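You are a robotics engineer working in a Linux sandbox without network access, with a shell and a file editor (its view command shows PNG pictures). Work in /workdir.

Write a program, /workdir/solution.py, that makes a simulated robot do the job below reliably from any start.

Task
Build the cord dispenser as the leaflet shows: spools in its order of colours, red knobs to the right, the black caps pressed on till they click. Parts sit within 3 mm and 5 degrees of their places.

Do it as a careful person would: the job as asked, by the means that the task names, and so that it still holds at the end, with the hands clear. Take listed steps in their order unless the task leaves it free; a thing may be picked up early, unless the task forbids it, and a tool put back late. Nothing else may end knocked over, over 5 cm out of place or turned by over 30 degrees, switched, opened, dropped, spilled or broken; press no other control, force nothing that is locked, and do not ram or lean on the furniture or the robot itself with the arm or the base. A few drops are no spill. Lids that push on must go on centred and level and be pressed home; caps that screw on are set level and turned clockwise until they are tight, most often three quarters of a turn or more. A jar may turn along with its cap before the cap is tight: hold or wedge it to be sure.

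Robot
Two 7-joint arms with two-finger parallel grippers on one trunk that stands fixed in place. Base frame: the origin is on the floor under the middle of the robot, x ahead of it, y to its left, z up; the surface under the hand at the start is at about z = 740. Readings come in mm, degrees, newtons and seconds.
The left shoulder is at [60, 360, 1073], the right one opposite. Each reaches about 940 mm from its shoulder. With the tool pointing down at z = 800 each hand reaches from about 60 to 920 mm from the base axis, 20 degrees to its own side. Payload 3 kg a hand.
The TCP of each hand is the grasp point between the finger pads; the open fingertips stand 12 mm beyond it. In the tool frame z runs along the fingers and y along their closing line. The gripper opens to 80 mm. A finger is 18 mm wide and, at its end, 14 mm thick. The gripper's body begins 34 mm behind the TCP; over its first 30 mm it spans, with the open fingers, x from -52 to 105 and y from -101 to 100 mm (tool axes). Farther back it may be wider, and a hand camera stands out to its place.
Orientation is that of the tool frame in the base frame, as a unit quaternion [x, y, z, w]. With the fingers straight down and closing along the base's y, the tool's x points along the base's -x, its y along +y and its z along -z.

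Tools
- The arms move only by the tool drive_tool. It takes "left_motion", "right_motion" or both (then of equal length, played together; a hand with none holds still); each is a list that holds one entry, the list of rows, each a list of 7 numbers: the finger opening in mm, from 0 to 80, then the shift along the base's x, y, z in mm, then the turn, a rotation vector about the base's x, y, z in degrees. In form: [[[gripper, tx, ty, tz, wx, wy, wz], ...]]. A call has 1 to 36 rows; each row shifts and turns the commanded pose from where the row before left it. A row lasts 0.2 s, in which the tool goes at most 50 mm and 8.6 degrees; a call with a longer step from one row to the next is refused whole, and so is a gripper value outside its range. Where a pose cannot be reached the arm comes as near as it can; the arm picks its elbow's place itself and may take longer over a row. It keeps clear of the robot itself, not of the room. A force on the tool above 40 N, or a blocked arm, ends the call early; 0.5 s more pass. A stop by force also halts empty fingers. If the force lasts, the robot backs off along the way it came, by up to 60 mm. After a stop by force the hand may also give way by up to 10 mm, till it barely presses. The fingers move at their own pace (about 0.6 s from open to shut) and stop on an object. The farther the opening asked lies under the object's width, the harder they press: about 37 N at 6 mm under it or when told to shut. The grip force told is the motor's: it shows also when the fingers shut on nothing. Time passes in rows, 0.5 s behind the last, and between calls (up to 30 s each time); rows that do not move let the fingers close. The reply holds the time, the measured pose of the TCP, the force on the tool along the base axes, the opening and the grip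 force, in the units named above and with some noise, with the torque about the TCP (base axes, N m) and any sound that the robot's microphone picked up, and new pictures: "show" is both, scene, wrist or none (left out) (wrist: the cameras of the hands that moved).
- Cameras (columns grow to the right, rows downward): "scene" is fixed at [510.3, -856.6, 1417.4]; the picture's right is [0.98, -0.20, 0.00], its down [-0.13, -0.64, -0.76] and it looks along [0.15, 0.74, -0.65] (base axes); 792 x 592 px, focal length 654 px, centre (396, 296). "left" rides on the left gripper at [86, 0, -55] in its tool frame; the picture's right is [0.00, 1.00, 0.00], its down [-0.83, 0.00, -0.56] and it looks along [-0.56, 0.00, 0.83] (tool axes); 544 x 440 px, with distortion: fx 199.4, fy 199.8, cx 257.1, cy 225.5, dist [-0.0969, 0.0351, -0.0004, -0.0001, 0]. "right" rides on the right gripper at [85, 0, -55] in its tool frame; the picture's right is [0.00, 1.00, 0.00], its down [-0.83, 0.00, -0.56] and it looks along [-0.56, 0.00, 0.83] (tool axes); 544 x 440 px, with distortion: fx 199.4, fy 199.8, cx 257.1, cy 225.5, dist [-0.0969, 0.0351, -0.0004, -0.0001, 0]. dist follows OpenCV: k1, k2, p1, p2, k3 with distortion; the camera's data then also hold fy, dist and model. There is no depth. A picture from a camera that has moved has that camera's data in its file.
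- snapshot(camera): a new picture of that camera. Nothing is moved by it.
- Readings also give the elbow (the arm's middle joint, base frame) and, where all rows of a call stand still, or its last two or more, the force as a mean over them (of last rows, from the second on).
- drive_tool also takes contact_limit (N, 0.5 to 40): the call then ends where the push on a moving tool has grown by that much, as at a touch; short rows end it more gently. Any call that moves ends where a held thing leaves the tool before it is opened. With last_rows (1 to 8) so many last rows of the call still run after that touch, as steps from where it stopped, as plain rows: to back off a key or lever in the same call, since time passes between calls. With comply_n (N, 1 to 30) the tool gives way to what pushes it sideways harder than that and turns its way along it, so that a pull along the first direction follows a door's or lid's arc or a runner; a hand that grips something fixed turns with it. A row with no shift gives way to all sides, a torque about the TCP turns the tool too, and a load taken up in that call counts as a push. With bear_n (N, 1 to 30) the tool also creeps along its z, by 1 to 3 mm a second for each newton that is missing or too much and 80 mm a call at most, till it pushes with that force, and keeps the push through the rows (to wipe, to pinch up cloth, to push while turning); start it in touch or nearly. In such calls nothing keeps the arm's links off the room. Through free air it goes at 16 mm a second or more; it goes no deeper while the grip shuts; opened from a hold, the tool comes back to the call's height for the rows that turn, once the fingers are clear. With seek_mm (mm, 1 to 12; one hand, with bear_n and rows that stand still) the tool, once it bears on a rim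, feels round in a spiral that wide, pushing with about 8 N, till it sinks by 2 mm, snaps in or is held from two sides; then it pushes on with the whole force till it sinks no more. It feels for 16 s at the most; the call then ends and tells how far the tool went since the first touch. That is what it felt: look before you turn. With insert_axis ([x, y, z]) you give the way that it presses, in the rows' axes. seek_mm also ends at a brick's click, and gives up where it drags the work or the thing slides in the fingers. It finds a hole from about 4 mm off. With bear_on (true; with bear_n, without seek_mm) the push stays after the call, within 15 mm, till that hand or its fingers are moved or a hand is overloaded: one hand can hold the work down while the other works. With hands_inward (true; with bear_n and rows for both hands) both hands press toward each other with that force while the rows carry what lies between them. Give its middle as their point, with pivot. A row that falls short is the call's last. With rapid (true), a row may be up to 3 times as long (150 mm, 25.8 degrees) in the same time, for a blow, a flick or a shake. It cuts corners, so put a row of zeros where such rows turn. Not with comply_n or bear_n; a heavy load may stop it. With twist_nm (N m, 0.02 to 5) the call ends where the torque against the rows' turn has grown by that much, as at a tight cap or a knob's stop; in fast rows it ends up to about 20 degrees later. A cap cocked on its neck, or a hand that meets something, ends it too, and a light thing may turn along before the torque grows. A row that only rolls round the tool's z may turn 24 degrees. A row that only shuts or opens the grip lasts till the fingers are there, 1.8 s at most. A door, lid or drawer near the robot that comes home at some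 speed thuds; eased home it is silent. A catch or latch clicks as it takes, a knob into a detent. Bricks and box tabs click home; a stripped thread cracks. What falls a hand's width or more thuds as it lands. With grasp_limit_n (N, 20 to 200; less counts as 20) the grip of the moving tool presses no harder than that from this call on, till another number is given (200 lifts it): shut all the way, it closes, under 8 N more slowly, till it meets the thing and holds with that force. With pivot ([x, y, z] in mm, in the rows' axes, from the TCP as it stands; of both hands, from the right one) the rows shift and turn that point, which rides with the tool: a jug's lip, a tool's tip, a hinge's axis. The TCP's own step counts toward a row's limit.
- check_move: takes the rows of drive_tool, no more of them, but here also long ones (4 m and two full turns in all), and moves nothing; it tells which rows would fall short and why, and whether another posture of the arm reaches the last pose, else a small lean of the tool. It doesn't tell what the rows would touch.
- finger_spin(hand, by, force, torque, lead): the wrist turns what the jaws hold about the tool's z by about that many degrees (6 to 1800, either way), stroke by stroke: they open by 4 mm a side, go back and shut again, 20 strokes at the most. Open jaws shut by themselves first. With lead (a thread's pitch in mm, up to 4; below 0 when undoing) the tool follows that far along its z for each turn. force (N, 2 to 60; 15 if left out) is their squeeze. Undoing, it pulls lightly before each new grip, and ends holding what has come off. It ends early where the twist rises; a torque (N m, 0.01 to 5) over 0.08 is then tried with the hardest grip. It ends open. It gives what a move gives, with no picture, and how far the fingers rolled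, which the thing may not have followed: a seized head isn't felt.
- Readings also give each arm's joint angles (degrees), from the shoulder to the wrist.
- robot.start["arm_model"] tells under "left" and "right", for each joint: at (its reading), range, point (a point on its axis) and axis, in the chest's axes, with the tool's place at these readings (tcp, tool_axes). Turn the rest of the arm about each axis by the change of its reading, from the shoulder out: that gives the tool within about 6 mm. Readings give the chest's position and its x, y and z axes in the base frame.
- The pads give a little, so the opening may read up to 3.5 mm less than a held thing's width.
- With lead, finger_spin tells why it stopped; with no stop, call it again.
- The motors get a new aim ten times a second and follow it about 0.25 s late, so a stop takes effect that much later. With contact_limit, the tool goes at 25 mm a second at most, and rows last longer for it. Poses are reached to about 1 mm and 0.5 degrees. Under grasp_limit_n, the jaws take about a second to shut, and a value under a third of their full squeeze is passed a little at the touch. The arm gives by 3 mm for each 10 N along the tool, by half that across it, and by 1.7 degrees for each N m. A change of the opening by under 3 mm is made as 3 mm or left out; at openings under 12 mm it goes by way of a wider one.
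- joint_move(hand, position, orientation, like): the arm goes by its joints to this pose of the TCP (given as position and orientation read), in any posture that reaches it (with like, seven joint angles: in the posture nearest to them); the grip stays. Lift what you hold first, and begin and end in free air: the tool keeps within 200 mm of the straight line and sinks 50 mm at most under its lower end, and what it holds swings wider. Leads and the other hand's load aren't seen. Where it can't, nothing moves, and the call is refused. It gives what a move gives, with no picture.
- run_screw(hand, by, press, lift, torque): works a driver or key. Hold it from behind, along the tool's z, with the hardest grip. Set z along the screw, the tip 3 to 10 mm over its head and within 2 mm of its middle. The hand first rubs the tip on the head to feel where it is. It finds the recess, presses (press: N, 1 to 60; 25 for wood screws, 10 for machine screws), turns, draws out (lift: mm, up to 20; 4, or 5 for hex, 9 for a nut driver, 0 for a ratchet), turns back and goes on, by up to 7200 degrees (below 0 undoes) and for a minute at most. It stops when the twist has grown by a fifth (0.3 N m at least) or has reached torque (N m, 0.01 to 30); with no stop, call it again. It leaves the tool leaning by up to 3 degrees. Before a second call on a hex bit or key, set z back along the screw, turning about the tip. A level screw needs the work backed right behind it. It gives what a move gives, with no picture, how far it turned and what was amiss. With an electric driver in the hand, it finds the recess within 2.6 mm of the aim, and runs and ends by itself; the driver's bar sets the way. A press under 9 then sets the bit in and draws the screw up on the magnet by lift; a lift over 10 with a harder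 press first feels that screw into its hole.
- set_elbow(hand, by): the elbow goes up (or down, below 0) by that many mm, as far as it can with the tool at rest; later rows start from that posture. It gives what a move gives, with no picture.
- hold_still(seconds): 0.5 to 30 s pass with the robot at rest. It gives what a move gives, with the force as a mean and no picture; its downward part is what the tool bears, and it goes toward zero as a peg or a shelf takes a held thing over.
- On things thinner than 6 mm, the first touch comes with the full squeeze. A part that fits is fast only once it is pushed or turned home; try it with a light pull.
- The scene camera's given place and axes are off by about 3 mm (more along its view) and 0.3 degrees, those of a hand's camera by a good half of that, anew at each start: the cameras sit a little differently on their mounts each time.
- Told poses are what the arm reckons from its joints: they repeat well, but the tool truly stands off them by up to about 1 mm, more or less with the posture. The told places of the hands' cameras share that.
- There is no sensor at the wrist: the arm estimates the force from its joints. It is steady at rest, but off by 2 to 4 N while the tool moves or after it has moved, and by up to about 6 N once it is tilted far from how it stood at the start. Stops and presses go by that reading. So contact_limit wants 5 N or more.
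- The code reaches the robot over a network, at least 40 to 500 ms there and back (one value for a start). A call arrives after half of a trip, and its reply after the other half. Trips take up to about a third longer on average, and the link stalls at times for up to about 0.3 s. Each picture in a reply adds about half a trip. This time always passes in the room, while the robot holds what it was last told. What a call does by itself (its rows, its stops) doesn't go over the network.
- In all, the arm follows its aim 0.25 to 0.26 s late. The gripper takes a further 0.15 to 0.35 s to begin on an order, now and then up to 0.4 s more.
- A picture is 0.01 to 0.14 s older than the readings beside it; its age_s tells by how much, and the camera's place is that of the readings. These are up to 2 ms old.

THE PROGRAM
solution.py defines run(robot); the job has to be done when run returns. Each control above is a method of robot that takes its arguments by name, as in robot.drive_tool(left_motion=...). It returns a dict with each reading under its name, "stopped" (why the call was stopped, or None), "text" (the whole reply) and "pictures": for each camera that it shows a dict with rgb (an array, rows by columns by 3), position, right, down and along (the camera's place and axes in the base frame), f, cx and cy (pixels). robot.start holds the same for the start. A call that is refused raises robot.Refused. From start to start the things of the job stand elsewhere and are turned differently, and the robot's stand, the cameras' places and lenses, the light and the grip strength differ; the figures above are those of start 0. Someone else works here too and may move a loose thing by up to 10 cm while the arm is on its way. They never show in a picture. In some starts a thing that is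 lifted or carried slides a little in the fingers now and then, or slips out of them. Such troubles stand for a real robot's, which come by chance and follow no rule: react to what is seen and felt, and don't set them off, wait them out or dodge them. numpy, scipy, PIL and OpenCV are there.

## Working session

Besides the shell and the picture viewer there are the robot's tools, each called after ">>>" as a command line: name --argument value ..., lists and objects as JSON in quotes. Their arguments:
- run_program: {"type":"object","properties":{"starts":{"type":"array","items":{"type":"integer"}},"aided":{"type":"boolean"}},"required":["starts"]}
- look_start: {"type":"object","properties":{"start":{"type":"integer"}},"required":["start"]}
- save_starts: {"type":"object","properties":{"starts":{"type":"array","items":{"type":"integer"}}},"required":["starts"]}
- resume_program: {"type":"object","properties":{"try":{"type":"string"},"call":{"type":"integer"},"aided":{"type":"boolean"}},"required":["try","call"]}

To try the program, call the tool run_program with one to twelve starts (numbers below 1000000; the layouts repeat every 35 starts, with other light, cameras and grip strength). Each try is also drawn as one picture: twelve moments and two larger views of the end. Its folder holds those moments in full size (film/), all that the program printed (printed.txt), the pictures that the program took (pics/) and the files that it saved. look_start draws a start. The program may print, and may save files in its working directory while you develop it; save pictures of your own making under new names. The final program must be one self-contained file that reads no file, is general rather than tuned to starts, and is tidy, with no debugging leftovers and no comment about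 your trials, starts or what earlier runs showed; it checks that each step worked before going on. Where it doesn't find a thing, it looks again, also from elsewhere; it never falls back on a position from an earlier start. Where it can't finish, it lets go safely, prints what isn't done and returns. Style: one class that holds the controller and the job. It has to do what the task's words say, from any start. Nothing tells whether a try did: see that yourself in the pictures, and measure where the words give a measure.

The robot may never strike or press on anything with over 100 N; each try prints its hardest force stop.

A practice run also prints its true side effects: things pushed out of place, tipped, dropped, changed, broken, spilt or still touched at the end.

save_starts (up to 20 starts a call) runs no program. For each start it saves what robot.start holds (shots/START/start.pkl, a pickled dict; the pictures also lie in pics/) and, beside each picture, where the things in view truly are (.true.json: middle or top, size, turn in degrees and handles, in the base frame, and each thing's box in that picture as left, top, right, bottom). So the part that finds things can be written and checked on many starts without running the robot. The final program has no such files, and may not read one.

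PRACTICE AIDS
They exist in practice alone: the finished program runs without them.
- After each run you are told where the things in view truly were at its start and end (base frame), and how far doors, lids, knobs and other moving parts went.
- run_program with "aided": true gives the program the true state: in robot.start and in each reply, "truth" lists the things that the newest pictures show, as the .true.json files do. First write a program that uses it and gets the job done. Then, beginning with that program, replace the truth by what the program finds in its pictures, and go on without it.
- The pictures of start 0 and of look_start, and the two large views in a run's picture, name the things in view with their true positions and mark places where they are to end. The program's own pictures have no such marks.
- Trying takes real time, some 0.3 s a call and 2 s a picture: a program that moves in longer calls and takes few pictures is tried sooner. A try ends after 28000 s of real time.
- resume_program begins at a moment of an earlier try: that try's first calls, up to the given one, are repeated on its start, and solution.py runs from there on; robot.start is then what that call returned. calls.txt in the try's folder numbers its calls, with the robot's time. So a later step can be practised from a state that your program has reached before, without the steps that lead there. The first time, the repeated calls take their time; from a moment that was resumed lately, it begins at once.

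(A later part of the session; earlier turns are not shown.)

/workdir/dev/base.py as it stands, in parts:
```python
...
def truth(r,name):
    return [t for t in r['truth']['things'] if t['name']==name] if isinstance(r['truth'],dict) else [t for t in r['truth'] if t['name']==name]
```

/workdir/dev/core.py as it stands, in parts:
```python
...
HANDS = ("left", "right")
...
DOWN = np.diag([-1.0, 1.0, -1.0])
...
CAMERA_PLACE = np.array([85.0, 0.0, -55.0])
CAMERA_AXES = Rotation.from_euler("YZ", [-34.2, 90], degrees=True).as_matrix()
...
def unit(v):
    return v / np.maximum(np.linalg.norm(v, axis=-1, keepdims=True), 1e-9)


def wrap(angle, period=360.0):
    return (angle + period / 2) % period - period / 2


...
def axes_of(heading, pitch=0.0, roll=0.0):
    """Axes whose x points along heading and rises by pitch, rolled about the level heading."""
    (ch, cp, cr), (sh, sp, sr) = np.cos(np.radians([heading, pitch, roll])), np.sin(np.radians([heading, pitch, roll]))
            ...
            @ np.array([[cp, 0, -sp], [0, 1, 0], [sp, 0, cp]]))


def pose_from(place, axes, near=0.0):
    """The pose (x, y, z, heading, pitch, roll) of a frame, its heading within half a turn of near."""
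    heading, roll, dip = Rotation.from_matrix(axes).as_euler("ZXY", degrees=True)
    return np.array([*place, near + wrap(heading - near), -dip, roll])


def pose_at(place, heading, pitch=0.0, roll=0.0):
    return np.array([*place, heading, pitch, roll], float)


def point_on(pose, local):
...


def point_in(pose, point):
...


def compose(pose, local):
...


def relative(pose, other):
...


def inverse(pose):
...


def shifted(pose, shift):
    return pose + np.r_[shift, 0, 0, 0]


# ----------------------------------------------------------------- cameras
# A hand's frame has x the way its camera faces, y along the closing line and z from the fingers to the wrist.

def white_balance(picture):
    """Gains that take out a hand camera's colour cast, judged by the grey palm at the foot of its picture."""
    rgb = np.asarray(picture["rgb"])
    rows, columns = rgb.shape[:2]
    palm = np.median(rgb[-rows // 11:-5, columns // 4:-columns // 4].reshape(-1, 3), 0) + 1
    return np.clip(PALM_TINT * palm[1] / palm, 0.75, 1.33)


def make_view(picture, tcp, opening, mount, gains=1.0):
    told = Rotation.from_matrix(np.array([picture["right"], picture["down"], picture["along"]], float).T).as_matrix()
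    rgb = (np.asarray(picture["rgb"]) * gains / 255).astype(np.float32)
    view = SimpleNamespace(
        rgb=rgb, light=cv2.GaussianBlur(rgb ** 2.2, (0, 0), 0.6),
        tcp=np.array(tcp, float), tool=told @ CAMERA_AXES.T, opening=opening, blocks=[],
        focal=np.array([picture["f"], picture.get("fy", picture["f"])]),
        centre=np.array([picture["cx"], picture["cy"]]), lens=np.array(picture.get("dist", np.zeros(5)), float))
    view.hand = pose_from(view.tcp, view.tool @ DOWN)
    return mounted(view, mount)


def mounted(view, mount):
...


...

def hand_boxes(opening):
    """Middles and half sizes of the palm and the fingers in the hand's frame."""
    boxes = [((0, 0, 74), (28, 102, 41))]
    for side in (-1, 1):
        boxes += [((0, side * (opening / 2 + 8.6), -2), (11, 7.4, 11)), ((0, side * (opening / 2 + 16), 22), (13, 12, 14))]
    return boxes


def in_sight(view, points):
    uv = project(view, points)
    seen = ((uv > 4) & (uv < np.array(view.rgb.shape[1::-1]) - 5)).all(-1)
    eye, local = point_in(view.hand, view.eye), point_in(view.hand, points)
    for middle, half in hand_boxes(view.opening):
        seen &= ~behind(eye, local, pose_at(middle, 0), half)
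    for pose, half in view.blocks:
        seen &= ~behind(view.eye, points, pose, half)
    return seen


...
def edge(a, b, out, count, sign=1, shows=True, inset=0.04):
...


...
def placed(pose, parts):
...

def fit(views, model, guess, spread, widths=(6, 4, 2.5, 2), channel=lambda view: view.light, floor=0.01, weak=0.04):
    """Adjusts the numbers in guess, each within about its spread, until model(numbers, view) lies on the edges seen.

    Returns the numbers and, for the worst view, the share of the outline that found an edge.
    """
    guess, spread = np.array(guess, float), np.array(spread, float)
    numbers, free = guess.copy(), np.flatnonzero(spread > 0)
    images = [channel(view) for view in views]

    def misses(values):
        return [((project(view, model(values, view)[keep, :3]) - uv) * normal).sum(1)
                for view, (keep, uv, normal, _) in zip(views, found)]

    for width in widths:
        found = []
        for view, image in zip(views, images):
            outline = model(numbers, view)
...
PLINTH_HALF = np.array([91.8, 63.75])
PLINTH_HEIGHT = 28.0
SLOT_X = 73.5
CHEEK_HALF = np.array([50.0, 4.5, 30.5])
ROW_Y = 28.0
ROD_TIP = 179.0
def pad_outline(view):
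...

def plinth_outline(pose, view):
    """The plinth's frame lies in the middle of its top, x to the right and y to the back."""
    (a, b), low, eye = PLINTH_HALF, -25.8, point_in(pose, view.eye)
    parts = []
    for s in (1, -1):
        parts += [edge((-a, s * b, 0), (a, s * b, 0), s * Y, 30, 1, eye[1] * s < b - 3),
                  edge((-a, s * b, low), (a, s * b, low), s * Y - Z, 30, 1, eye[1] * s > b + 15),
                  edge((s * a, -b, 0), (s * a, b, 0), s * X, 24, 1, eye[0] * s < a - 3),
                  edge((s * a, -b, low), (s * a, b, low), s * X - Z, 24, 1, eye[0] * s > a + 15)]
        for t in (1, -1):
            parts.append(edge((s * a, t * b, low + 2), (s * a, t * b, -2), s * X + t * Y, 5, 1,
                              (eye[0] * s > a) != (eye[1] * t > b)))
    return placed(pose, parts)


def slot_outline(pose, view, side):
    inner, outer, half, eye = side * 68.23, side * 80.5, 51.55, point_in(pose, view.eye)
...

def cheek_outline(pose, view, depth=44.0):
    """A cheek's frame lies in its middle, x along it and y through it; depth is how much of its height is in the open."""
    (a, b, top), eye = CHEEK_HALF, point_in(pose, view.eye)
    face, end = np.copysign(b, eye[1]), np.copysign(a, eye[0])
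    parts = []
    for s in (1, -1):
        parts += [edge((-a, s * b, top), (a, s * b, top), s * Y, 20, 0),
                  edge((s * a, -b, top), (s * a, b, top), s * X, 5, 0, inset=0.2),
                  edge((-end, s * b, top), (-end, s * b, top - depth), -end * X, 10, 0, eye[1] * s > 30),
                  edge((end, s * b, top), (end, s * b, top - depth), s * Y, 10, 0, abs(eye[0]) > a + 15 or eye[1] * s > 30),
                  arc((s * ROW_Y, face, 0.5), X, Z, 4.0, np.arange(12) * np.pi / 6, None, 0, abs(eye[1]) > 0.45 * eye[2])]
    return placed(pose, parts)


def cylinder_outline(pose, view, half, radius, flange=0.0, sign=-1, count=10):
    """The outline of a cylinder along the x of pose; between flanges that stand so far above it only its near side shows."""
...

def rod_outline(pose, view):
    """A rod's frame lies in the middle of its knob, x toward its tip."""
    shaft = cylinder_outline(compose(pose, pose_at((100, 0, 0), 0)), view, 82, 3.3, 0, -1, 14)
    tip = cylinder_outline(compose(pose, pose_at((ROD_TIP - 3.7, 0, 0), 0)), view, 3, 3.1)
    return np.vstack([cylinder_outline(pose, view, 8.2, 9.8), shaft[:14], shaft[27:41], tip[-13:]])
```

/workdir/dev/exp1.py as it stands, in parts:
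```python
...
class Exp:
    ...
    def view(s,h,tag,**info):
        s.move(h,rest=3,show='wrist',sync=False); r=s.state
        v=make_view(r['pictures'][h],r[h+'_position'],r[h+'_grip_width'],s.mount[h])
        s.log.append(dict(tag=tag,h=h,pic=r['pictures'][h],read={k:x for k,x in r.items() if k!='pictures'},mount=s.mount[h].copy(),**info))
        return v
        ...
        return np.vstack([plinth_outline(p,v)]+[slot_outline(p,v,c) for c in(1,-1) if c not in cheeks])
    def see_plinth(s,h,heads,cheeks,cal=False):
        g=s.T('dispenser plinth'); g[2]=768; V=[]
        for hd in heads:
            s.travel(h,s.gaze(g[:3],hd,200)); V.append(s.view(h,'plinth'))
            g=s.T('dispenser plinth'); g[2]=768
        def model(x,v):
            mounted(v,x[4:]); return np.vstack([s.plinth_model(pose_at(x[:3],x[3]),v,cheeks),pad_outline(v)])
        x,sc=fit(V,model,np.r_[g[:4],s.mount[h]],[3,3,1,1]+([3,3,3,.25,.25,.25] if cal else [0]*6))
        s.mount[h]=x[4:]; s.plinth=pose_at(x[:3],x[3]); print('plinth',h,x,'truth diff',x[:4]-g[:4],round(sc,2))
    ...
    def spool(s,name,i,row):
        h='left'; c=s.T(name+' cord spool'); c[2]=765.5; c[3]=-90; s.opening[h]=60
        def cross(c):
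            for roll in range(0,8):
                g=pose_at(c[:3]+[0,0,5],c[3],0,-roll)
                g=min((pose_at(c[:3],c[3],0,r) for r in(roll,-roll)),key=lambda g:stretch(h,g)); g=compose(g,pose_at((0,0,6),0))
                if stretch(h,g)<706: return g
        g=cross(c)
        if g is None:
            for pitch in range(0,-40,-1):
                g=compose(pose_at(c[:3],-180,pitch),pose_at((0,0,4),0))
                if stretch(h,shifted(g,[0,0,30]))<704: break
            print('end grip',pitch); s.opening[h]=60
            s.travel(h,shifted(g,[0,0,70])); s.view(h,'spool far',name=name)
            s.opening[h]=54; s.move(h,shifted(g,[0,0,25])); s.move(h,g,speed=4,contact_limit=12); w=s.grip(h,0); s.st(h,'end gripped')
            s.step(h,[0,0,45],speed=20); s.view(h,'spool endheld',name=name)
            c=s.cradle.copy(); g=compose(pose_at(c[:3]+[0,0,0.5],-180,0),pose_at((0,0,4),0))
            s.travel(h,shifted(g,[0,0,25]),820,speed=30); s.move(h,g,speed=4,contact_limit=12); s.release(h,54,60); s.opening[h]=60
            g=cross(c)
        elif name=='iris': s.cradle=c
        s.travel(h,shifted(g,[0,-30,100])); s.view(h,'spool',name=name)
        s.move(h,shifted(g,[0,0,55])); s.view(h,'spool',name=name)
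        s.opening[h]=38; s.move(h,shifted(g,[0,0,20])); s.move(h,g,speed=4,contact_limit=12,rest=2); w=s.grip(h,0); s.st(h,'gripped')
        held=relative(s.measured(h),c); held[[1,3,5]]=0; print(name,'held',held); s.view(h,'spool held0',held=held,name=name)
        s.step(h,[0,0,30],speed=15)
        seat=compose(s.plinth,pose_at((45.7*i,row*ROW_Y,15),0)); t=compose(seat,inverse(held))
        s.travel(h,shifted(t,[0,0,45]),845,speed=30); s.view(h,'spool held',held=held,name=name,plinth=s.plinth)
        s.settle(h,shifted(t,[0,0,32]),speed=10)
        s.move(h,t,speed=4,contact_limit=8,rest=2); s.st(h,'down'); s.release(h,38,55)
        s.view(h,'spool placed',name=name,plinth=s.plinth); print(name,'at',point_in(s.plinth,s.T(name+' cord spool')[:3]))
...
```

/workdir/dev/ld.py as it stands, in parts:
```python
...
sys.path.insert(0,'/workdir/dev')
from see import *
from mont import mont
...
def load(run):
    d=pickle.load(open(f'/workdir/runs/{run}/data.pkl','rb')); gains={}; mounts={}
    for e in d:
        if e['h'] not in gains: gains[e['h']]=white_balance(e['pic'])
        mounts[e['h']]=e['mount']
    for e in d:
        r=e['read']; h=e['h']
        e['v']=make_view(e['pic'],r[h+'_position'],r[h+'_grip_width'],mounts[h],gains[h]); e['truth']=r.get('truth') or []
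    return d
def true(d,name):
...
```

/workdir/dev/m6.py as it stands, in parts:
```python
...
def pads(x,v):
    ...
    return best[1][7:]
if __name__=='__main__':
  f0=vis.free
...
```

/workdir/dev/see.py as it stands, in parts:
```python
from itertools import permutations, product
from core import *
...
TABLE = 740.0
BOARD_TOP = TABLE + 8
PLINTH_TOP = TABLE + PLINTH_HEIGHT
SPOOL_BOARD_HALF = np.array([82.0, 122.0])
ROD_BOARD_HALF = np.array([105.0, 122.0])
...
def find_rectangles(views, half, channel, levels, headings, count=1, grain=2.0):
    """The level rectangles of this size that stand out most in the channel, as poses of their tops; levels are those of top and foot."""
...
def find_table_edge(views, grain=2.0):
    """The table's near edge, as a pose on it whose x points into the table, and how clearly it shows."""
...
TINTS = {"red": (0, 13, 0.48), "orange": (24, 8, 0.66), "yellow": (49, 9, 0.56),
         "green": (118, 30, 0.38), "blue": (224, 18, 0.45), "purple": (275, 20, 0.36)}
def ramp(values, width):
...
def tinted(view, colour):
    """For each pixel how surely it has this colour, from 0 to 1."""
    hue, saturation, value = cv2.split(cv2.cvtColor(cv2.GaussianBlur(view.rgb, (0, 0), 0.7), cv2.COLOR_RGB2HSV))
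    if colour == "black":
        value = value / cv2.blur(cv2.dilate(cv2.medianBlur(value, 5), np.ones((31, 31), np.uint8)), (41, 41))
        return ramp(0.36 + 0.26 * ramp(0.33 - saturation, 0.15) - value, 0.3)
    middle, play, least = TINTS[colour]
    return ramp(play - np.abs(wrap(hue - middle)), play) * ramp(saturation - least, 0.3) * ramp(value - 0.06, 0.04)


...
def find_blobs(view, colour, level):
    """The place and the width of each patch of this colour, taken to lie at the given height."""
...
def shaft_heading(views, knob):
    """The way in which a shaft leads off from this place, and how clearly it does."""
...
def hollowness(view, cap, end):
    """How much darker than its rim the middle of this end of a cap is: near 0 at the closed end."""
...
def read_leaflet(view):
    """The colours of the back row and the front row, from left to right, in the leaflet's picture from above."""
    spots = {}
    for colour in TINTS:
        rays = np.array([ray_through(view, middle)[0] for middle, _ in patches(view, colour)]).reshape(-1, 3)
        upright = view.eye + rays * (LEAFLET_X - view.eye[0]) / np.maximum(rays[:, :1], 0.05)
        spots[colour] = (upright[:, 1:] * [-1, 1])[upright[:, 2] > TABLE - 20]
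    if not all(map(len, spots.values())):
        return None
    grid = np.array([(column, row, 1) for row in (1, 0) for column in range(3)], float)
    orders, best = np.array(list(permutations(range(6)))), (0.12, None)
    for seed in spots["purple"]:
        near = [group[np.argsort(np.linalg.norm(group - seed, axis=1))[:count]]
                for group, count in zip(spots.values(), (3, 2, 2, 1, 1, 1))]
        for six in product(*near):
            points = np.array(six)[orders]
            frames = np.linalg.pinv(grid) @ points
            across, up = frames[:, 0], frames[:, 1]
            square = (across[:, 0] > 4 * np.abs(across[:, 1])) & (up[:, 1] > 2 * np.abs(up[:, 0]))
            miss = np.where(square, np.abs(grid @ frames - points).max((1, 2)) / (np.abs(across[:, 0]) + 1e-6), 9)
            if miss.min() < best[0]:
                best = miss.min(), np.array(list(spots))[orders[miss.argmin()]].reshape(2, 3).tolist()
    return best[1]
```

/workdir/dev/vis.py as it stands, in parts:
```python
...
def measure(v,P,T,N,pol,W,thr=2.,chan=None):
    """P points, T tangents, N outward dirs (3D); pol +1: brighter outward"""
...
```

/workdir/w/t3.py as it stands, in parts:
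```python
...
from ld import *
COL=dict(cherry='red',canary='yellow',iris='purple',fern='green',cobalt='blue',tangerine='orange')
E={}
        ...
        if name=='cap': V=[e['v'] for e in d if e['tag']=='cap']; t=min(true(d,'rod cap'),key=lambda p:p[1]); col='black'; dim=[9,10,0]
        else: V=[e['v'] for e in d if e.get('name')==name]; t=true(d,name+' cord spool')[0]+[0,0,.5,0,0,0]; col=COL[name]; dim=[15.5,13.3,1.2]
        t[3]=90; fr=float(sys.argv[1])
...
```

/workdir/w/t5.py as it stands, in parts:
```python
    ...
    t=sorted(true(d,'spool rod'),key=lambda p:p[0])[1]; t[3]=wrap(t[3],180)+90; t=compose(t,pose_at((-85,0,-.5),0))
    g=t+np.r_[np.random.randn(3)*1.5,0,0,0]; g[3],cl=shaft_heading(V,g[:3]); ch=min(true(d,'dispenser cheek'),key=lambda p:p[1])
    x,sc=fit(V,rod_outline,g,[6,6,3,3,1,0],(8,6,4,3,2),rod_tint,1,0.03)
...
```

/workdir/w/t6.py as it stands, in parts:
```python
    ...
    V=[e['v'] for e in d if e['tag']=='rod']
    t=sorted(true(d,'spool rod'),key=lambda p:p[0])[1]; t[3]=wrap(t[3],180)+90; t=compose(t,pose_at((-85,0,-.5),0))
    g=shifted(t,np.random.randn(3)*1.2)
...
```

```bash
cd /workdir; python3 - <<'E'
s=open('dev/core.py').read()
s=s.replace('''    heading, roll, dip = Rotation.from_matrix(axes).as_euler("ZXY", degrees=True)
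    return np.array([*place, near + wrap(heading - near), -dip, roll])
''','''    level = np.hypot(axes[0, 1], axes[1, 1])
    if level > 1e-6:
        angles = np.arctan2([-axes[0, 1], axes[2, 0], axes[2, 1]], [axes[1, 1], axes[2, 2], level])
    else:
        angles = np.arctan2([axes[1, 0], 0, axes[2, 1]], [axes[0, 0], 1, 0])
    heading, pitch, roll = np.degrees(angles)
    return np.array([*place, near + wrap(heading - near), pitch, roll])
''')
s=s.replace('def pose_at(place, heading, pitch','def pose_at(place, heading=0.0, pitch')
s=s.replace('''    return pose + np.r_[shift, 0, 0, 0]
''','''    return pose + np.r_[shift, 0, 0, 0]


def distance(a, b):
    return np.linalg.norm(a[:3] - b[:3])


def angle_between(a, b):
    return np.degrees(np.arccos(np.clip((np.sum(axes_of(*a[3:]) * axes_of(*b[3:])) - 1) / 2, -1, 1)))


def boxes_at(pose, shape, margin=0.0):
    """A shape is a list of boxes (middle, half size); placed at a pose, each becomes a row of middle, axes and half size."""
    axes = axes_of(*pose[3:])
    return np.array([[pose[:3] + axes @ middle, *axes.T, np.add(half, margin)] for middle, half in shape])


def overlap(these, those):
    """Whether any of these placed boxes cuts into any of those."""
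    a, b = np.broadcast_arrays(these[:, None], those[None])
    across = np.cross(a[..., 1:4, None, :], b[..., None, 1:4, :]).reshape(*a.shape[:2], 9, 3)
    ways = np.concatenate([a[..., 1:4, :], b[..., 1:4, :], across], -2).swapaxes(-1, -2)
    gap = np.abs((a - b)[..., :1, :] @ ways) - sum(box[..., 4:, :] @ np.abs(box[..., 1:4, :] @ ways) for box in (a, b))
    return (gap.max(-1) < 1e-6).any()
''')
s=s.replace('''def hand_boxes(opening):
    """Middles and half sizes of the palm and the fingers in the hand's frame."""
''','''def hand_screens(opening):
    """The boxes of the palm and the fingers that hide things from the hand's camera."""
''').replace('in hand_boxes(view.opening)','in hand_screens(view.opening)')
s=s.replace('''def plinth_outline(pose, view):
    """The plinth's frame lies in the middle of its top, x to the right and y to the back."""''','''def plinth_outline(pose, view, open_slots=()):
    """The plinth's frame lies in the middle of its top, x to the right and y to the back."""''')
a=s.index('    return placed(pose, parts)\n\n\ndef slot_outline'); b=s.index('def cheek_outline')
s=s[:a]+'''    for s in open_slots:
        inner, outer, half = s * 68.23, s * 80.5, 51.55
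        parts += [edge((outer, -half, 0), (outer, half, 0), s * X, 16),
                  edge((inner, -half, 0), (inner, half, 0), -s * X, 16, 1, eye[0] * s > 38),
                  *(edge((inner, t * half, 0), (outer, t * half, 0), t * Y, 3) for t in (1, -1))]
    return placed(pose, parts)


'''+s[b:]
s=s.replace('''def rod_outline(pose, view):
    """A rod's frame lies in the middle of its knob, x toward its tip."""
''','''def spool_outline(pose, view):
    return cylinder_outline(pose, view, 15.85, 13.9, 0.4)


def button_outline(pose, view, sign=1):
    """The outline of a cap or of a rod's knob."""
    return cylinder_outline(pose, view, 8.4, 9.9, 0, sign)


def shaft_outline(pose, view):
    """A rod's frame lies in the middle of its knob, x toward its tip."""
''').replace('np.vstack([cylinder_outline(pose, view, 8.2, 9.8), shaft[:14], shaft[27:41], tip[-13:]])','np.vstack([shaft[:14], shaft[27:41], tip[-13:]])')
s=s.replace('''def fit(views, model, guess, spread, widths=(6, 4, 2.5, 2), channel=lambda view: view.light, floor=0.01, weak=0.04):''','''def fit(views, model, guess, spread, channel=None, widths=(8, 6, 4, 3, 2)):''')
s=s.replace('''    Returns the numbers and, for the worst view, the share of the outline that found an edge.
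''','''    The edges are sought in the light, or in a channel that runs from about 0 to 1. Returns the numbers and, for the
    worst view, the share of the outline that found an edge.
''').replace('''    images = [channel(view) for view in views]
''','''    images = [channel(view) if channel else view.light for view in views]
    floor, weak = (0.7, 0.05) if channel else (0.015, 0.04)
''')
s=s.replace('''tcp=np.array(tcp, float), tool=told @ CAMERA_AXES.T, opening=opening, blocks=[],''','''tcp=np.array(tcp, float), tool=told @ CAMERA_AXES.T, opening=opening, blocks=[], tints={},''')
open('dev/core.py','w').write(s)

s=open('dev/see.py').read()
s=s.replace('''    hue, saturation, value = cv2.split(cv2.cvtColor(cv2.GaussianBlur(view.rgb, (0, 0), 0.7), cv2.COLOR_RGB2HSV))
    if colour == "black":
        value = value / cv2.blur(cv2.dilate(cv2.medianBlur(value, 5), np.ones((31, 31), np.uint8)), (41, 41))
        return ramp(0.36 + 0.26 * ramp(0.33 - saturation, 0.15) - value, 0.3)
    middle, play, least = TINTS[colour]
    return ramp(play - np.abs(wrap(hue - middle)), play) * ramp(saturation - least, 0.3) * ramp(value - 0.06, 0.04)
''','''    if colour not in view.tints:
        hue, saturation, value = cv2.split(cv2.cvtColor(cv2.GaussianBlur(view.rgb, (0, 0), 0.7), cv2.COLOR_RGB2HSV))
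        if colour == "black":
            value = value / cv2.blur(cv2.dilate(cv2.medianBlur(value, 5), np.ones((31, 31), np.uint8)), (41, 41))
            view.tints[colour] = ramp(0.36 + 0.26 * ramp(0.33 - saturation, 0.15) - value, 0.3)
        else:
            middle, play, least = TINTS[colour]
            view.tints[colour] = (ramp(play - np.abs(wrap(hue - middle)), play) * ramp(saturation - least, 0.3)
                                  * ramp(value - 0.06, 0.04))
    return view.tints[colour]
''')
s=s.replace('''    """The colours of the back row and the front row, from left to right, in the leaflet's picture from above."""''','''    """The colours of the back row and of the front row, from left to right, in the leaflet's picture from above; and its y."""''')
s=s.replace('''                best = miss.min(), np.array(list(spots))[orders[miss.argmin()]].reshape(2, 3).tolist()
''','''                best = miss.min(), (np.array(list(spots))[orders[miss.argmin()]].reshape(2, 3).tolist(), -np.mean(six, 0)[0])
''')
s+='''

# ------------------------------------------------------------ measuring parts
# Each measure takes the views, the part and a guess of its pose, and gives its pose and how well that fits.

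def best_of(fits):
    return max(fits, key=lambda result: result[1])


def blob_near(view, part, place):
    """The place of the patch of the part's colour and size that lies nearest to this place, at its height."""
    places = [spot for spot, width in find_blobs(view, part.colour, place[2]) if 0.6 < width / part.kind.blob < 1.35]
    return min(places, key=lambda spot: distance(spot, place), default=None)


def blob_centre(views, part, place):
    """Where the views' rays to the part's patch meet."""
    spots = [blob_near(view, part, place) for view in views]
    if any(spot is None or distance(spot, place) > 35 for spot in spots):
        return None
    across = [np.eye(3) - np.outer(way, way) for way in (unit(spot - view.eye) for spot, view in zip(spots, views))]
    return np.linalg.solve(sum(across) + 0.002 * np.eye(3), sum(a @ spot for a, spot in zip(across, spots)) + 0.002 * place)


def measure_cylinder(views, part, guess, outline):
    centre = blob_centre(views, part, guess[:3])
    if centre is None:
        return guess, 0.0
    turns = [guess[3:5], (0, 90), *((heading, pitch) for heading in (0, 45, 90, 135) for pitch in (0, 35, -35))]
    return best_of(fit(views, outline, pose_at(centre, *turn), [6, 6, 6, 25, 8, 0], lambda view: tinted(view, part.colour))
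                   for turn in turns)


def at_rest(pose):
    """A cylinder that is found nearly lying or nearly standing is just that."""
    way = axes_of(*pose[3:])[:, 0]
    heading, pitch = np.degrees([np.arctan2(way[1], way[0]), np.arcsin(np.clip(way[2], -1, 1))])
    return pose_at(pose[:3], heading, 0 if abs(pitch) < 7 else np.copysign(90, pitch) if abs(pitch) > 80 else pitch)


def measure_spool(views, part, guess):
    pose, score = measure_cylinder(views, part, guess, spool_outline)
    return at_rest(pose), score


def measure_cap(views, part, guess):
    rough = measure_cylinder(views, part, guess, lambda pose, view: cylinder_outline(pose, view, 7.4, 9.6))
    fine = fit(views, button_outline, at_rest(rough[0]), [2, 2, 2, 6, 3, 0], widths=(4, 3, 2))
    pose, score = fine if fine[1] > 0.6 else rough
    return at_rest(pose), score * (rough[1] > 0)


def measure_knob(views, guess):
    rough = fit(views, lambda pose, view: cylinder_outline(pose, view, 7.2, 9.2), guess, [5, 5, 5, 0, 0, 0],
                lambda view: tinted(view, "red"))
    fine = fit(views, button_outline, rough[0], [2, 2, 2, 0, 0, 0], widths=(4, 3, 2))
    return fine if fine[1] > 0.7 else rough


def measure_rod(views, part, guess):
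    centre = blob_centre(views, part, guess[:3])
    if centre is None:
        return guess, 0.0
    heading, clearness = shaft_heading(views, centre)
    knob, score = measure_knob(views, pose_at(centre, heading))
    pose, _ = best_of(fit(views, shaft_outline, knob + [0, 0, 0, 0, pitch, 0], [0, 0, 0, 3, 3, 0], rod_tint) for pitch in (0, -4, 4))
    pose[4] *= abs(pose[4]) > 1.6
    return pose, score * (clearness > 0.35)


def measure_cheek(views, part, guess):
    return best_of(fit(views, cheek_outline, compose(guess, pose_at((0, aside, 0), turn)), [5, 5, 1.5, 3, 0, 0])
                   for aside in (0, -5, 5) for turn in (0, -3, 3))


def measure_slide(view, part, held):
    """How a held part seems to have slid from where it was gripped: along x and z of the hand and about the closing line."""
    def seen(outline):
        return lambda slide, view: outline(compose(view.hand, compose(slide, held)), view)

    def search(outline, channel, tilts):
        return best_of(fit([view], seen(outline), pose_at((0, 0, sunk), 0, tilt), [4, 0.7, 4, 0.5, 6, 0], channel)
                       for sunk in (0, -4) for tilt in tilts)

    if part.kind is SPOOL:
        return search(spool_outline, lambda view: tinted(view, part.colour), (0, -8, 8))
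    if part.kind is CAP:
        return search(lambda pose, view: button_outline(pose, view, 0), None, (0,))
    if part.kind is ROD:
        return search(lambda pose, view: np.vstack([cylinder_outline(pose, view, 8.0, 9.7), shaft_outline(pose, view)]),
                      rod_tint, (0, -3, 3, -6, 6))
    return search(cheek_outline, None, (0, -4, 4))


# --------------------------------------------------------------------- parts

def grasp(place, heading, pitch, width, penalty=0.0):
    """A hand's pose in a part's frame, the part's width between the pads, and how many degrees of lean it is worth to avoid."""
    return SimpleNamespace(pose=pose_at(place, heading, pitch), width=width, penalty=penalty)


def slanted(rise, heading, pitch, width, penalty):
    return grasp(axes_of(heading, pitch) @ (rise * Z), heading, pitch, width, penalty)


ROLLS = [axes_of(0, 0, roll) for roll in (*range(-8, 9, 2), *range(10, 351, 5))]

# turns leave a part looking the same; rests are the height, pitch and roll at which it stays put on the table.
SPOOL = SimpleNamespace(
    shape=[((0, 0, 0), (22, 14.5, 14.5))], blob=29, measure=measure_spool, rests=[(14.5, 0, 0)],
    turns=np.array([flip @ roll for flip in (axes_of(0), axes_of(180)) for roll in ROLLS]),
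    grasps=[slanted(6, 0, 0, 28, 0), slanted(4, 90, 0, 44, 12), *(slanted(7, 0, pitch, 28, 5) for pitch in (-45, -20, 20, 45))])
CAP = SimpleNamespace(
    shape=[((0, 0, 0), (9, 10, 10))], blob=19, measure=measure_cap, rests=[(10, 0, 0)], turns=np.array(ROLLS),
    grasps=[grasp((-1, 0, 8.3), 0, 0, 20), grasp((-1, 0, 8.3), 180, 0, 20, 15),
            *(slanted(10, heading, pitch, 20, 10) for heading in (0, 180) for pitch in (-45, 45))])
ROD = SimpleNamespace(
    shape=[((0, 0, 0), (9, 10, 10)), ((94, 0, 0), (85, 3.5, 3.5))], blob=19, measure=measure_rod, rests=[(10, -2.1, 0)],
    turns=np.array(ROLLS),
    grasps=[grasp((-7, 0, 3), 180, -50, 20), grasp((-7, 0, 3.5), 180, -42, 20, 25), grasp((0, 0, 5), 180, -10, 20, 40)])
CHEEK = SimpleNamespace(
    shape=[((0, 0, 0), CHEEK_HALF)], blob=None, measure=measure_cheek, rests=[],
    turns=np.array([axes_of(heading, pitch) for heading in (0, 180) for pitch in (0, 180)]),
    grasps=[grasp((0, 0, 11), 0, 8, 9), grasp((0, 0, 15), 0, 20, 9, 5), grasp((0, 0, 29), 0, 0, 9, 40)])
'''
open('dev/see.py','w').write(s)
E
ls runs/018_start1; cat runs/018_start1/calls.txt | head -5; python3 - <<'E'
import sys; sys.path.insert(0,'/workdir/dev')
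from ld import *
import json
d=load('018_start1'); print(d[-1]['read'].keys()); print(d[-1]['read']['text'][-400:])
for s in (0,2,7,12,14):
    for f in glob.glob(f'/workdir/shots/{s}/pics/000_scene.true.json'):
        print([(t['name'],t['centre'],t['size'],t['yaw'],t['tilt']) for t in json.load(open(f))['things'] if t['name'] in('dispenser plinth','spool board') or 'eaflet' in t['name'] or 'stand' in t['name']])
E
```

```text
calls.txt
data.pkl
film
film.png
pics
printed.txt
solution.py
1 3.0 s drive_tool
2 4.1 s drive_tool
3 5.8 s drive_tool
4 7.0 s drive_tool
5 10.3 s drive_tool
dict_keys(['stopped', 'text', 'time_s', 'left_position', 'left_orientation', 'left_force', 'left_mean force', 'left_moment', 'left_grip_width', 'left_finger_force', 'left_joint angles', 'left_elbow', 'right_position', 'right_orientation', 'right_force', 'right_mean force', 'right_moment', 'right_grip_width', 'right_finger_force', 'right_joint angles', 'right_elbow', "left joints allow a turn about the tool's z of", 'chest position', 'chest axes', 'truth'])
: [0.5, 0.2, 0.8]
right_mean force: [0.5, 0.2, 0.82]
right_moment: [-0.14, -0.07, -0.1]
right_grip_width: 79.9
right_finger_force: 0.0
right_joint angles: [-0.3, -6.2, -16.5, 136.9, -2.4, 49.1, -15.1]
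right_elbow: [104.9, -383.9, 1396.1]
left joints allow a turn about the tool's z of: [170.0, -220.0]
chest position: [0.0, 0.1, 1073.0]
chest axes: [[1.0, 0.0, 0.0], [0.0, 1.0, 0.0], [0.0, 0.0, 1.0]]
[('dispenser plinth', [749.0, -135.0, 757.0], [184.0, 128.0, 35.0], -86.0, 0), ('spool board', [740.0, 120.0, 749.0], [164.0, 244.0, 18.0], -90.0, 0)]
[('dispenser plinth', [798.0, -148.0, 757.0], [184.0, 128.0, 35.0], -112.0, 0), ('spool board', [790.0, 120.0, 749.0], [164.0, 244.0, 18.0], -90.0, 0)]
[('dispenser plinth', [775.0, -63.0, 757.0], [184.0, 128.0, 35.0], -96.0, 0), ('spool board', [790.0, 170.0, 749.0], [164.0, 244.0, 18.0], -90.0, 0)]
[('dispenser plinth', [719.0, -189.0, 757.0], [184.0, 128.0, 35.0], -107.0, 0), ('spool board', [740.0, 70.0, 749.0], [164.0, 244.0, 18.0], -90.0, 0)]
[('dispenser plinth', [749.0, -143.0, 757.0], [184.0, 128.0, 35.0], -84.0, 0), ('spool board', [740.0, 120.0, 749.0], [164.0, 244.0, 18.0], -90.0, 0)]
```

```bash
cd /workdir; cat > dev/job.py <<'E'
from see import *

# --------------------------------------------------------------------- hands

SHOULDERS = {"left": np.array([60.0, 360.0, 1073.0]), "right": np.array([60.0, -360.0, 1073.0])}
PARKING = {"left": pose_at((520, 430, 1000)), "right": pose_at((520, -500, 1000))}
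SIDES = {"left": -1, "right": 1}
REACH = 704.0
FINGER_ROOM = 10.0


def other(hand):
    return HANDS[hand == "left"]


def stretch(hand, pose):
    """How far the arm has to stretch for this pose, to be compared with REACH."""
    up = axes_of(*pose[3:])[:, 2]
    wrist = pose[:3] + 207 * up - SHOULDERS[hand]
    return np.hypot(np.linalg.norm(np.cross(wrist, up)) - 88, wrist @ up)


def bearing(hand, place):
    way = place[:2] - SHOULDERS[hand][:2]
    return np.degrees(np.arctan2(way[1], way[0]))


def wrist_turn(hand, pose):
    """How far from the middle of its range the wrist stands in this pose."""
    return wrap(pose[3] - bearing(hand, pose) - 45 * SIDES[hand])


def hand_shape(opening):
    """Palm, camera, back, wrist and fingers."""
    shape = [((0, 0, 74), (28, 103, 42)), ((-68, 0, 80), (43, 18, 35)), ((40, 0, 80), (14, 20, 34)), ((0, 0, 185), (52, 52, 70))]
    for side in (-1, 1):
        shape += [((0, side * (opening / 2 + 7), -2), (9.3, 7.5, 10.3)), ((0, side * (opening / 2 + 15), 21), (9.3, 12, 13))]
    return shape


def heights(boxes):
    """The lowest and the highest point of these placed boxes."""
    half = (np.abs(boxes[:, 1:4, 2]) * boxes[:, 4]).sum(1)
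    return (boxes[:, 0, 2] - half).min(), (boxes[:, 0, 2] + half).max()


def way_out(pose):
    """The way nearest to straight up along which open fingers can leave what they stand round."""
    closing = axes_of(*pose[3:])[:, 1]
    return unit(Z - closing * closing[2])


# ----------------------------------------------------------------------- job

SPOOL_PITCH = 45.7
AXIS_HEIGHT = 13.9
KNOB_X = SLOT_X + CHEEK_HALF[1] + 1.8 + 9
CAP_DEPTH = 10.0
PLINTH_SHAPE = [((0, 0, -PLINTH_HEIGHT / 2), (*PLINTH_HALF, PLINTH_HEIGHT / 2))]
AROUND = [(0, 0), (0, 1), (0, -1), (1, 0), (-1, 0), (1, 1), (-1, -1), (-1, 1), (1, -1), (0, 2), (0, -2)]


class Setback(Exception):
    """Something did not go as it should; the step can be tried again."""


def new_part(name, kind, colour=None):
    """seat is where it belongs and local where it is, both in the plinth's frame; local is None while it is elsewhere."""
    return SimpleNamespace(name=name, kind=kind, colour=colour, pose=None, lost=True, seat=None, goal=None, local=None,
                           bad_grasps=[])


class Assembler:
    """Builds the cord dispenser."""

    def __init__(self, robot):
        self.robot, self.reading = robot, robot.start
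        self.aim = {hand: np.zeros(6) for hand in HANDS}
        self.opening = {hand: 80.0 for hand in HANDS}
        self.gains, self.mount, self.calibrated = {}, {}, set()
        self.table = self.spool_board = self.rod_board = self.plinth = self.leaflet = self.load = None
        self.plinth_seen_by, self.cradles = None, []
        self.cheeks = [new_part(f"the {side} cheek", CHEEK) for side in ("right", "left")]
        self.spools = {colour: new_part(f"the {colour} spool", SPOOL, colour) for colour in TINTS}
        self.rods = [new_part(f"the {rank} rod", ROD, "red") for rank in ("first", "second")]
        self.caps = [new_part(f"the {rank} cap", CAP, "black") for rank in ("first", "second")]
        self.parts = [*self.cheeks, *self.spools.values(), *self.rods, *self.caps]
        for cheek, side in zip(self.cheeks, (1, -1)):
            cheek.seat = pose_at((side * SLOT_X, 0, 13.7), 90)
        for hand in HANDS:
            self.aim[hand] = self.measured(hand)
            self.find_mount(hand)

    # ------------------------------------------------------------- the steps

    def build(self):
        steps = [("find the parts", self.find_parts), ("read the leaflet", self.read_order),
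                 ("set the right cheek", self.set_cheek, self.cheeks[0]), ("bring the plinth within reach", self.bring_plinth),
                 ("set the left cheek", self.set_cheek, self.cheeks[1]),
                 *[("lay the back row of spools", self.lay_row, 1), ("lay the front row of spools", self.lay_row, -1)],
                 *((f"thread {rod.name}", self.set_rod, rod) for rod in self.rods),
                 *((f"press on {cap.name}", self.set_cap, cap, rod) for cap, rod in zip(self.caps, self.rods)),
                 *((f"centre {rod.name}", self.centre_rod, rod) for rod in self.rods)]
        for number, (name, step, *arguments) in enumerate(steps):
            try:
                self.persist(step, *arguments)
            except Setback as trouble:
                print(f"Could not {name}: {trouble}. Not done: " + "; ".join(step[0] for step in steps[number:]) + ".")
                break
        else:
            print("The cord dispenser is built.")
        self.recover()
        for hand in HANDS:
            self.park(hand)

    def persist(self, step, *arguments, tries=5):
        for remaining in reversed(range(tries)):
            try:
                return step(*arguments)
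            except Setback:
                if not remaining:
                    raise
                self.recover()

    def recover(self):
        """Sets down what is still held, and lifts the hands clear."""
        with suppress(Setback):
            if self.load:
                self.set_down(self.load.origin)
        for hand in HANDS:
            with suppress(Setback):
                if self.load and self.load.hand == hand:
                    self.drive_on(hand, -80 * Z, feel=8)
                    self.lose()
                if self.opening[hand] == 0 and self.reading[hand + "_grip_width"] > 4:
                    self.grip(hand, self.reading[hand + "_grip_width"] + FINGER_ROOM)
                self.drive_on(hand, max(880 - self.aim[hand][2], 0) * Z, speed=12)

    def find_parts(self):
        for attempt in range(3):
            views = self.survey(attempt)
            for part in self.parts:
                if part.lost:
                    self.place_roughly(part, views)
            if not any(part.lost for part in self.parts):
                break
        self.cradles = [relative(self.spool_board, spool.pose) for spool in self.spools.values() if not spool.lost]

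    def read_order(self):
        for ahead, aside in ((720, -90), (680, 0), (740, -170), (640, -90), (700, 90)):
            self.travel("right", self.within_reach("right", pose_at((ahead, self.plinth[1] + aside, 915), 0, 28)))
            found = read_leaflet(self.look("right"))
            if found:
                break
        else:
            raise Setback("the leaflet's picture from above is not to be seen")
        rows, panel = found
        self.leaflet = compose(self.table, pose_at((365, panel + 115, 0), 0, -30))
        for colours, row in zip(rows, (1, -1)):
            for colour, column in zip(colours, (-1, 0, 1)):
                self.spools[colour].seat = pose_at((column * SPOOL_PITCH, row * ROW_Y, 14.5))
        self.move_plinth(self.plinth)

    def set_cheek(self, cheek):
        self.see_plinth("right")
        if cheek.local is not None and self.cheek_stands(cheek, self.see_plinth("right", again=True)):
            return
        hand = self.fetch(cheek, ("right", "left"), [cheek.seat])
        self.arrive(hand, lambda: shifted(self.holding_at(cheek.goal), 42 * Z))
        self.ease_in(hand, self.holding_at(cheek.goal))
        self.let_go(cheek.goal, cheek.seat)
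        if not self.cheek_stands(cheek, self.see_plinth("right", again=True)):
            raise Setback("the cheek does not stand in its slot")

    def ease_in(self, hand, seated):
        """Lowers a cheek into its slot; where it catches on the rim, it is pressed lightly and led round in small circles."""
        self.settle(hand, shifted(seated, 19 * Z), speed=8)
        self.move(hand, shifted(seated, 9 * Z), speed=2, rest=1)
        for radius in (1.0, 1.3, 1.6, 2.0, 2.5, 3.0):
            if self.measured(hand)[2] < seated[2] + 11:
                break
            centre = self.aim[hand]
            self.move(hand, *(centre + radius * np.array([np.cos(a), np.sin(a), 0, 0.4 * np.sin(2 * a), 0, 0])
                              for a in np.arange(8) * np.pi / 4), centre, rest=1)
        else:
            raise Setback("the cheek does not go into the slot")
        home = self.measured(hand)
        home[2] = seated[2] - 3.5
        self.move(hand, home, speed=3, rest=2)

    def bring_plinth(self):
        """Slides the plinth, by its right cheek, to where the left hand reaches all its places."""
        cheek = self.cheeks[0]
        for _ in range(3):
            site = self.plinth_site()
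            if self.strain(self.plinth) < self.strain(site) + 5 and abs(self.plinth[3] - site[3]) < 5:
                return
            self.see_plinth("right")
            plan = self.plan(cheek, cheek.pose, [], ("right",))
            if not plan:
                return
            self.arrive("right", lambda: shifted(compose(cheek.pose, relative(plan.start, plan.pose)), 55 * Z))
            if distance(cheek.pose, plan.start) > 2:
                continue
            self.close_on(cheek, plan)
            grip = relative(self.plinth, shifted(self.aim["right"], -4 * Z))
            count = int(distance(site, self.plinth) / 15 + abs(site[3] - self.plinth[3]) / 5) + 1
            try:
                self.move("right", *(compose(self.plinth + (site - self.plinth) * k / count, grip) for k in range(count + 1)),
                          speed=8, spin=2, rest=2)
            finally:
                self.move_plinth(pose_at((*compose(self.measured("right"), inverse(grip))[:2], PLINTH_TOP), site[3]))
                self.plinth_seen_by = None
            self.open_and_leave("right", plan.grasp.width)
            self.set_cheek(cheek)

    def lay_row(self, row):
        """Lays the spools of a row, the nearest first; each look at the plinth checks those that lie there."""
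        for _ in range(6):
            waiting = [spool for spool in self.spools.values() if spool.seat[1] * row > 0 and not self.seated(spool)]
            if not waiting:
                return
            self.persist(self.set_spool, min(waiting, key=lambda spool: np.inf if spool.lost else stretch("left", pose_at(spool.pose[:3]))), tries=3)
        raise Setback("the spools do not stay in their places")

    def set_spool(self, spool):
        self.bring_plinth()
        self.see_plinth("left")
        if self.seated(spool):
            return
        hand = self.fetch(spool, ("left", "right"), [spool.seat])
        seat = self.gap_for(spool)
        self.arrive(hand, lambda: shifted(self.holding_at(compose(self.plinth, seat)), 48 * Z))
        laid = self.holding_at(compose(self.plinth, seat))
        for along in (0, 1.5, -1.5):
            target = shifted(laid, along * axes_of(*self.plinth[3:])[:, 0])
            self.settle(hand, shifted(target, 34 * Z), speed=8)
            self.move(hand, target, feel=8, rest=2)
            if self.measured(hand)[2] < target[2] + 4:
                break
        else:
            self.see_plinth(hand, again=True)
            raise Setback("the spool does not go down into its place")
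        self.let_go(compose(self.plinth, seat), seat)
        self.see_plinth(hand, again=True)

    def gap_for(self, spool):
        """The spool's seat, shifted a little where a neighbour lies too near it."""
        low, high = -SLOT_X + CHEEK_HALF[1] + 22, SLOT_X - CHEEK_HALF[1] - 22
        for mate in self.spools.values():
            if mate is not spool and mate.local is not None and abs(mate.local[1] - spool.seat[1]) < 10:
                if mate.local[0] < spool.seat[0]:
                    low = max(low, mate.local[0] + 44)
                else:
                    high = min(high, mate.local[0] - 44)
        x = np.clip(spool.seat[0], low + 1.3, high - 1.3) if high - low > 2.6 else (low + high) / 2
        return shifted(spool.seat, np.clip(x - spool.seat[0], -1.5, 1.5) * X)

    def set_rod(self, rod):
        self.bring_plinth()
        self.see_plinth("right", again=True)
        if rod.seat is None:
            self.choose_row(rod)
        if not rod.lost and self.threaded(rod):
            return self.centre_rod(rod, 3.0)
        for row in (1, -1):
            if not any(mate.local is not None and mate.seat[1] * row > 0 for mate in self.rods):
                self.lay_row(row)
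        self.see_plinth("right")
        self.locate(rod)
        if not self.threaded(rod):
            outside = shifted(rod.seat, (ROD_TIP + 28) * X)
            self.fetch(rod, ("right",), [rod.seat, outside], located=True)
            self.hold_plinth()
            self.travel("right", self.holding_at(compose(self.plinth, outside)))
            self.note_slide(self.look("right"))
            self.settle("right", self.holding_at(compose(self.plinth, outside)))
            self.thread(rod, outside[0])
        self.centre_rod(rod, 3.0)

    def choose_row(self, rod):
        """Gives the rod a free row into which the hand can lead it without meeting the other rod."""
        taken = [mate.seat[1] for mate in self.rods if mate.seat is not None]
        seats = [pose_at((KNOB_X, y, AXIS_HEIGHT), 180) for y in (ROW_Y, -ROW_Y) if y not in taken]
        lying = [mate.pose for mate in self.rods if mate is not rod and not mate.lost and mate.local is None]
        rod.seat = max(seats, key=lambda seat: min(
            (abs(point_in(pose, point_on(self.plinth, seat[:3] + ROD_TIP * X))[1]) for pose in lying), default=0))
        self.move_plinth(self.plinth)

    def hold_plinth(self):
        """Presses on the left cheek with the shut left fingers, so that a push from the right does not shift the plinth."""
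        top = pose_at((-SLOT_X, 0, 13.7 + CHEEK_HALF[2] + 12), 0, 10)
        self.opening["left"] = 0
        self.arrive("left", lambda: shifted(compose(self.plinth, top), 25 * Z))
        self.move("left", shifted(compose(self.plinth, top), -5.5 * Z), speed=3, rest=2)

    def thread(self, rod, start):
        """Leads the held rod to its seat; where its tip meets something, it feels round for the hole."""
        def rod_at(x, aside=(0, 0)):
            return self.holding_at(compose(self.plinth, shifted(rod.seat, [x - KNOB_X, *aside])), self.aim["right"])

        def knob_x():
            return point_in(self.plinth, compose(self.measured("right"), self.load.held)[:3])[0]

        aside, face = np.zeros(2), SLOT_X + CHEEK_HALF[1]
        try:
            for step in AROUND:
                x = min(knob_x() + 5 * any(step), start)
                inside = face - (x - ROD_TIP) > 10
                trial = aside + (2.0 if inside else 2.5) * np.array(step)
                if any(step):
                    self.move("right", rod_at(x, aside), rod_at(x, trial), speed=3, rest=1)
                if not inside and self.move("right", rod_at(face + ROD_TIP - 14, trial), feel=8):
                    aside, inside = trial, True
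                if inside and (self.move("right", rod_at(KNOB_X, trial), feel=9, rest=2) or knob_x() < KNOB_X + 2.5):
                    return self.let_go(rod.goal, rod.seat)
            raise Setback("the rod does not go through")
        except Setback:
            if self.load:
                self.move("right", rod_at(knob_x(), aside), rod_at(KNOB_X + ROD_TIP + 15, aside), speed=4)
            raise

    def centre_rod(self, rod, leeway=1.0):
        """Slides a threaded rod along until its knob stands where it should."""
        for _ in range(4):
            self.see_plinth("right", again=True)
            self.locate(rod)
            if not self.threaded(rod):
                raise Setback("the rod is not in its holes")
            rod.local = relative(self.plinth, rod.pose)
            if abs(rod.local[0] - KNOB_X) < leeway:
                return
            plan = self.plan(rod, rod.pose, [rod.goal], ("right",))
            if not plan:
                raise Setback("the knob cannot be gripped")
            far = rod.local[0] - KNOB_X > 8
            if far:
                self.hold_plinth()
            self.close_on(rod, plan, together=far)
            if far:
                self.take(rod, plan)
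                self.thread(rod, point_in(self.plinth, plan.start[:3])[0])
            else:
                self.settle("right", shifted(self.measured("right"), (KNOB_X - rod.local[0]) * axes_of(*self.plinth[3:])[:, 0]), speed=1)
                self.open_and_leave("right", plan.grasp.width)
            leeway += 0.25
        raise Setback("the rod does not stay in its place")

    def set_cap(self, cap, rod):
        cap.seat = pose_at((KNOB_X - ROD_TIP + CAP_DEPTH - 9, *rod.seat[1:3]))
        self.see_plinth("left", again=True)
        if cap.local is None:
            self.fetch(cap, ("left",), [shifted(cap.seat, -2 * X), shifted(cap.seat, -20 * X)])
            self.arrive("left", lambda: shifted(self.holding_at(compose(self.plinth, shifted(cap.seat, -55 * X))), 22 * Z))
            self.put_finger("right", rod.seat[1], KNOB_X + 8.5)
            self.slip_on(cap)
        else:
            self.put_finger("right", rod.seat[1], KNOB_X + 8.5)
        self.put_finger("left", rod.seat[1], cap.seat[0] - 12.5)
        self.press_home(cap)

    def put_finger(self, hand, y, x):
        """Brings the shut fingers from outside to this place on a rod's line, leaning so that only their tips meet it."""
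        side = SIDES[hand]
        pose = compose(self.plinth, pose_at((x + 12.2 * side, y, AXIS_HEIGHT + 7), 0, -17 * side))
        self.opening[hand] = 0
        self.travel(hand, shifted(pose, 10 * side * axes_of(*self.plinth[3:])[:, 0]), together=True)
        self.move(hand, pose, speed=2, rest=1)

    def span(self, left):
        """How far along the plinth this point of the left hand is from the tips of the right fingers."""
        points = point_on(self.measured("right"), (-9, 0, -12)), point_on(self.measured("left"), left)
        return np.subtract(*point_in(self.plinth, points))[0]

    def slip_on(self, cap):
        """Slides the held cap over the rod's tip while the right fingers back the knob."""
        for step in AROUND:
            before, on = (self.holding_at(compose(self.plinth, shifted(cap.seat, [x, *2.2 * np.array(step)])), self.aim["left"])
                          for x in (-17, -1))
            self.settle("left", before, speed=8)
            self.move("left", on, feel=9, rest=2)
            if self.span(self.load.held[:3]) < ROD_TIP + 18 - CAP_DEPTH + 5:
                return self.let_go(cap.goal, cap.seat)
            self.drive_on("left", before[:3] - on[:3], speed=4)
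        raise Setback("the cap does not go over the rod's tip")

    def press_home(self, cap):
        """Presses cap and knob toward each other, a little harder each time, until the cap clicks."""
        axis, start = axes_of(*self.plinth[3:])[:, 0], {hand: self.measured(hand) for hand in HANDS}
        clicked, missing = False, False
        for _ in range(18):
            rows = {}
            for hand in HANDS:
                drift = (start[hand] - self.measured(hand))[:3]
                shift = 0.8 * (drift - axis * (drift @ axis)) - 2.5 * SIDES[hand] * axis
                rows[hand] = self.rows(hand, [shifted(self.aim[hand], shift)], 99, 99, 2)
            stopped = self.drive(rows)
            clicked = any(sound in self.reading["text"] for sound in ("snap", "click"))
            missing = self.span((9, 0, -12)) < ROD_TIP + 9 + 3
            if clicked or missing or stopped:
                break
        self.drive({hand: self.rows(hand, [self.aim[hand] + (shifted(start[hand], 8 * SIDES[hand] * axis) - self.aim[hand]) * k / 8
                                           for k in range(1, 9)], 99, 99, 1) for hand in HANDS})
        self.plinth_seen_by = None
        for hand in HANDS:
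            self.drive_on(hand, 70 * Z, speed=20)
        if missing and not clicked:
            cap.local, cap.lost = None, True
        if not clicked:
            raise Setback("the cap has not clicked")

    # ------------------------------------------------------ where things are

    def survey(self, attempt=0):
        """Looks over the whole table, each attempt from other places, and finds its edge, the boards and the plinth."""
        ahead, aside, heading = ((700, 0, 0), (660, 60, 15), (730, -60, -15))[attempt % 3]
        views = []
        for hand, y in (("right", -430), ("left", 130), ("right", -140)):
            self.travel(hand, self.within_reach(hand, pose_at((ahead, y + aside, 970), heading, -12)), wide=True)
            views.append(self.look(hand))
        if self.table is None:
            self.table = find_table_edge(views)[0]
        headings = np.arange(-150.0, -29.0, 2)
        self.rod_board = find_rectangles(views, ROD_BOARD_HALF, warmth, (BOARD_TOP, TABLE), headings)[0][0]
        boards = find_rectangles(views, SPOOL_BOARD_HALF, warmth, (BOARD_TOP, TABLE), headings, 12)
        board = max(boards, key=lambda found: found[1] - (distance(found[0], self.rod_board) < 170))[0]
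        if self.spool_board is None or distance(board, self.spool_board) > 6:
            self.spool_board = board
        self.seek_plinth(views)
        for part in self.parts:
            if not part.lost and part.local is None and not (self.load and self.load.part is part):
                if all(distance(pose, part.pose) > 15 for pose in self.sightings(part, views)):
                    part.lost = True
        for part in self.parts:
            if part.lost and part.pose is not None:
                self.place_roughly(part, views)
        return views

    def seek_plinth(self, views):
        pose, _ = find_rectangles(views, PLINTH_HALF, darkness, (PLINTH_TOP, TABLE + 2), np.arange(-150.0, -29.0, 2))[0]
        if self.plinth is None or distance(pose, self.plinth) > 14 or abs(pose[3] - self.plinth[3]) > 6:
            self.move_plinth(pose)
            self.plinth_seen_by = None

    def move_plinth(self, pose):
        self.plinth = pose
        for part in self.parts:
            if part.seat is not None:
                part.goal = compose(pose, part.seat)
            if part.local is not None:
                part.pose = compose(pose, part.local)

    def see_plinth(self, hand, again=False):
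        """Measures the plinth, and the spools on it, with this hand's camera. The first time, it measures the camera too."""
        if self.plinth_seen_by == hand and not again:
            return None
        first = hand not in self.calibrated and not self.load
        spread = [5, 5, 1, 3] + ([3, 3, 3, 0.25, 0.25, 0.25] if first else [0] * 6)
        slots = [np.sign(cheek.seat[0]) for cheek in self.cheeks if cheek.local is None]

        def model(numbers, view):
            outline = plinth_outline(pose_at(numbers[:3], numbers[3]), mounted(view, numbers[4:]), slots)
            return np.vstack([outline, pad_outline(view)]) if first else outline

        for attempt in range(5):
            if attempt > 1:
                self.survey(attempt)
            views = [self.screened(self.look_at(hand, self.plinth[:3], self.plinth[3] + 90 + SIDES[hand] * turn, 200 + 15 * attempt))
                     for turn in ((90, 45, 0) if first else (65, 0))]
            for offsets in ([(0, 0, 0)], product((0, -11, 11), (0, -11, 11), (0, -5, 5))):
                numbers, score = best_of(fit(views, model, np.r_[self.plinth[:2] + (x, y), PLINTH_TOP, self.plinth[3] + turn, self.mount[hand]],
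                                             spread) for x, y, turn in offsets)
                if score > 0.7:
                    break
            if score > 0.55:
                self.mount[hand], self.plinth_seen_by = numbers[4:], hand
                self.calibrated |= {hand} if first else set()
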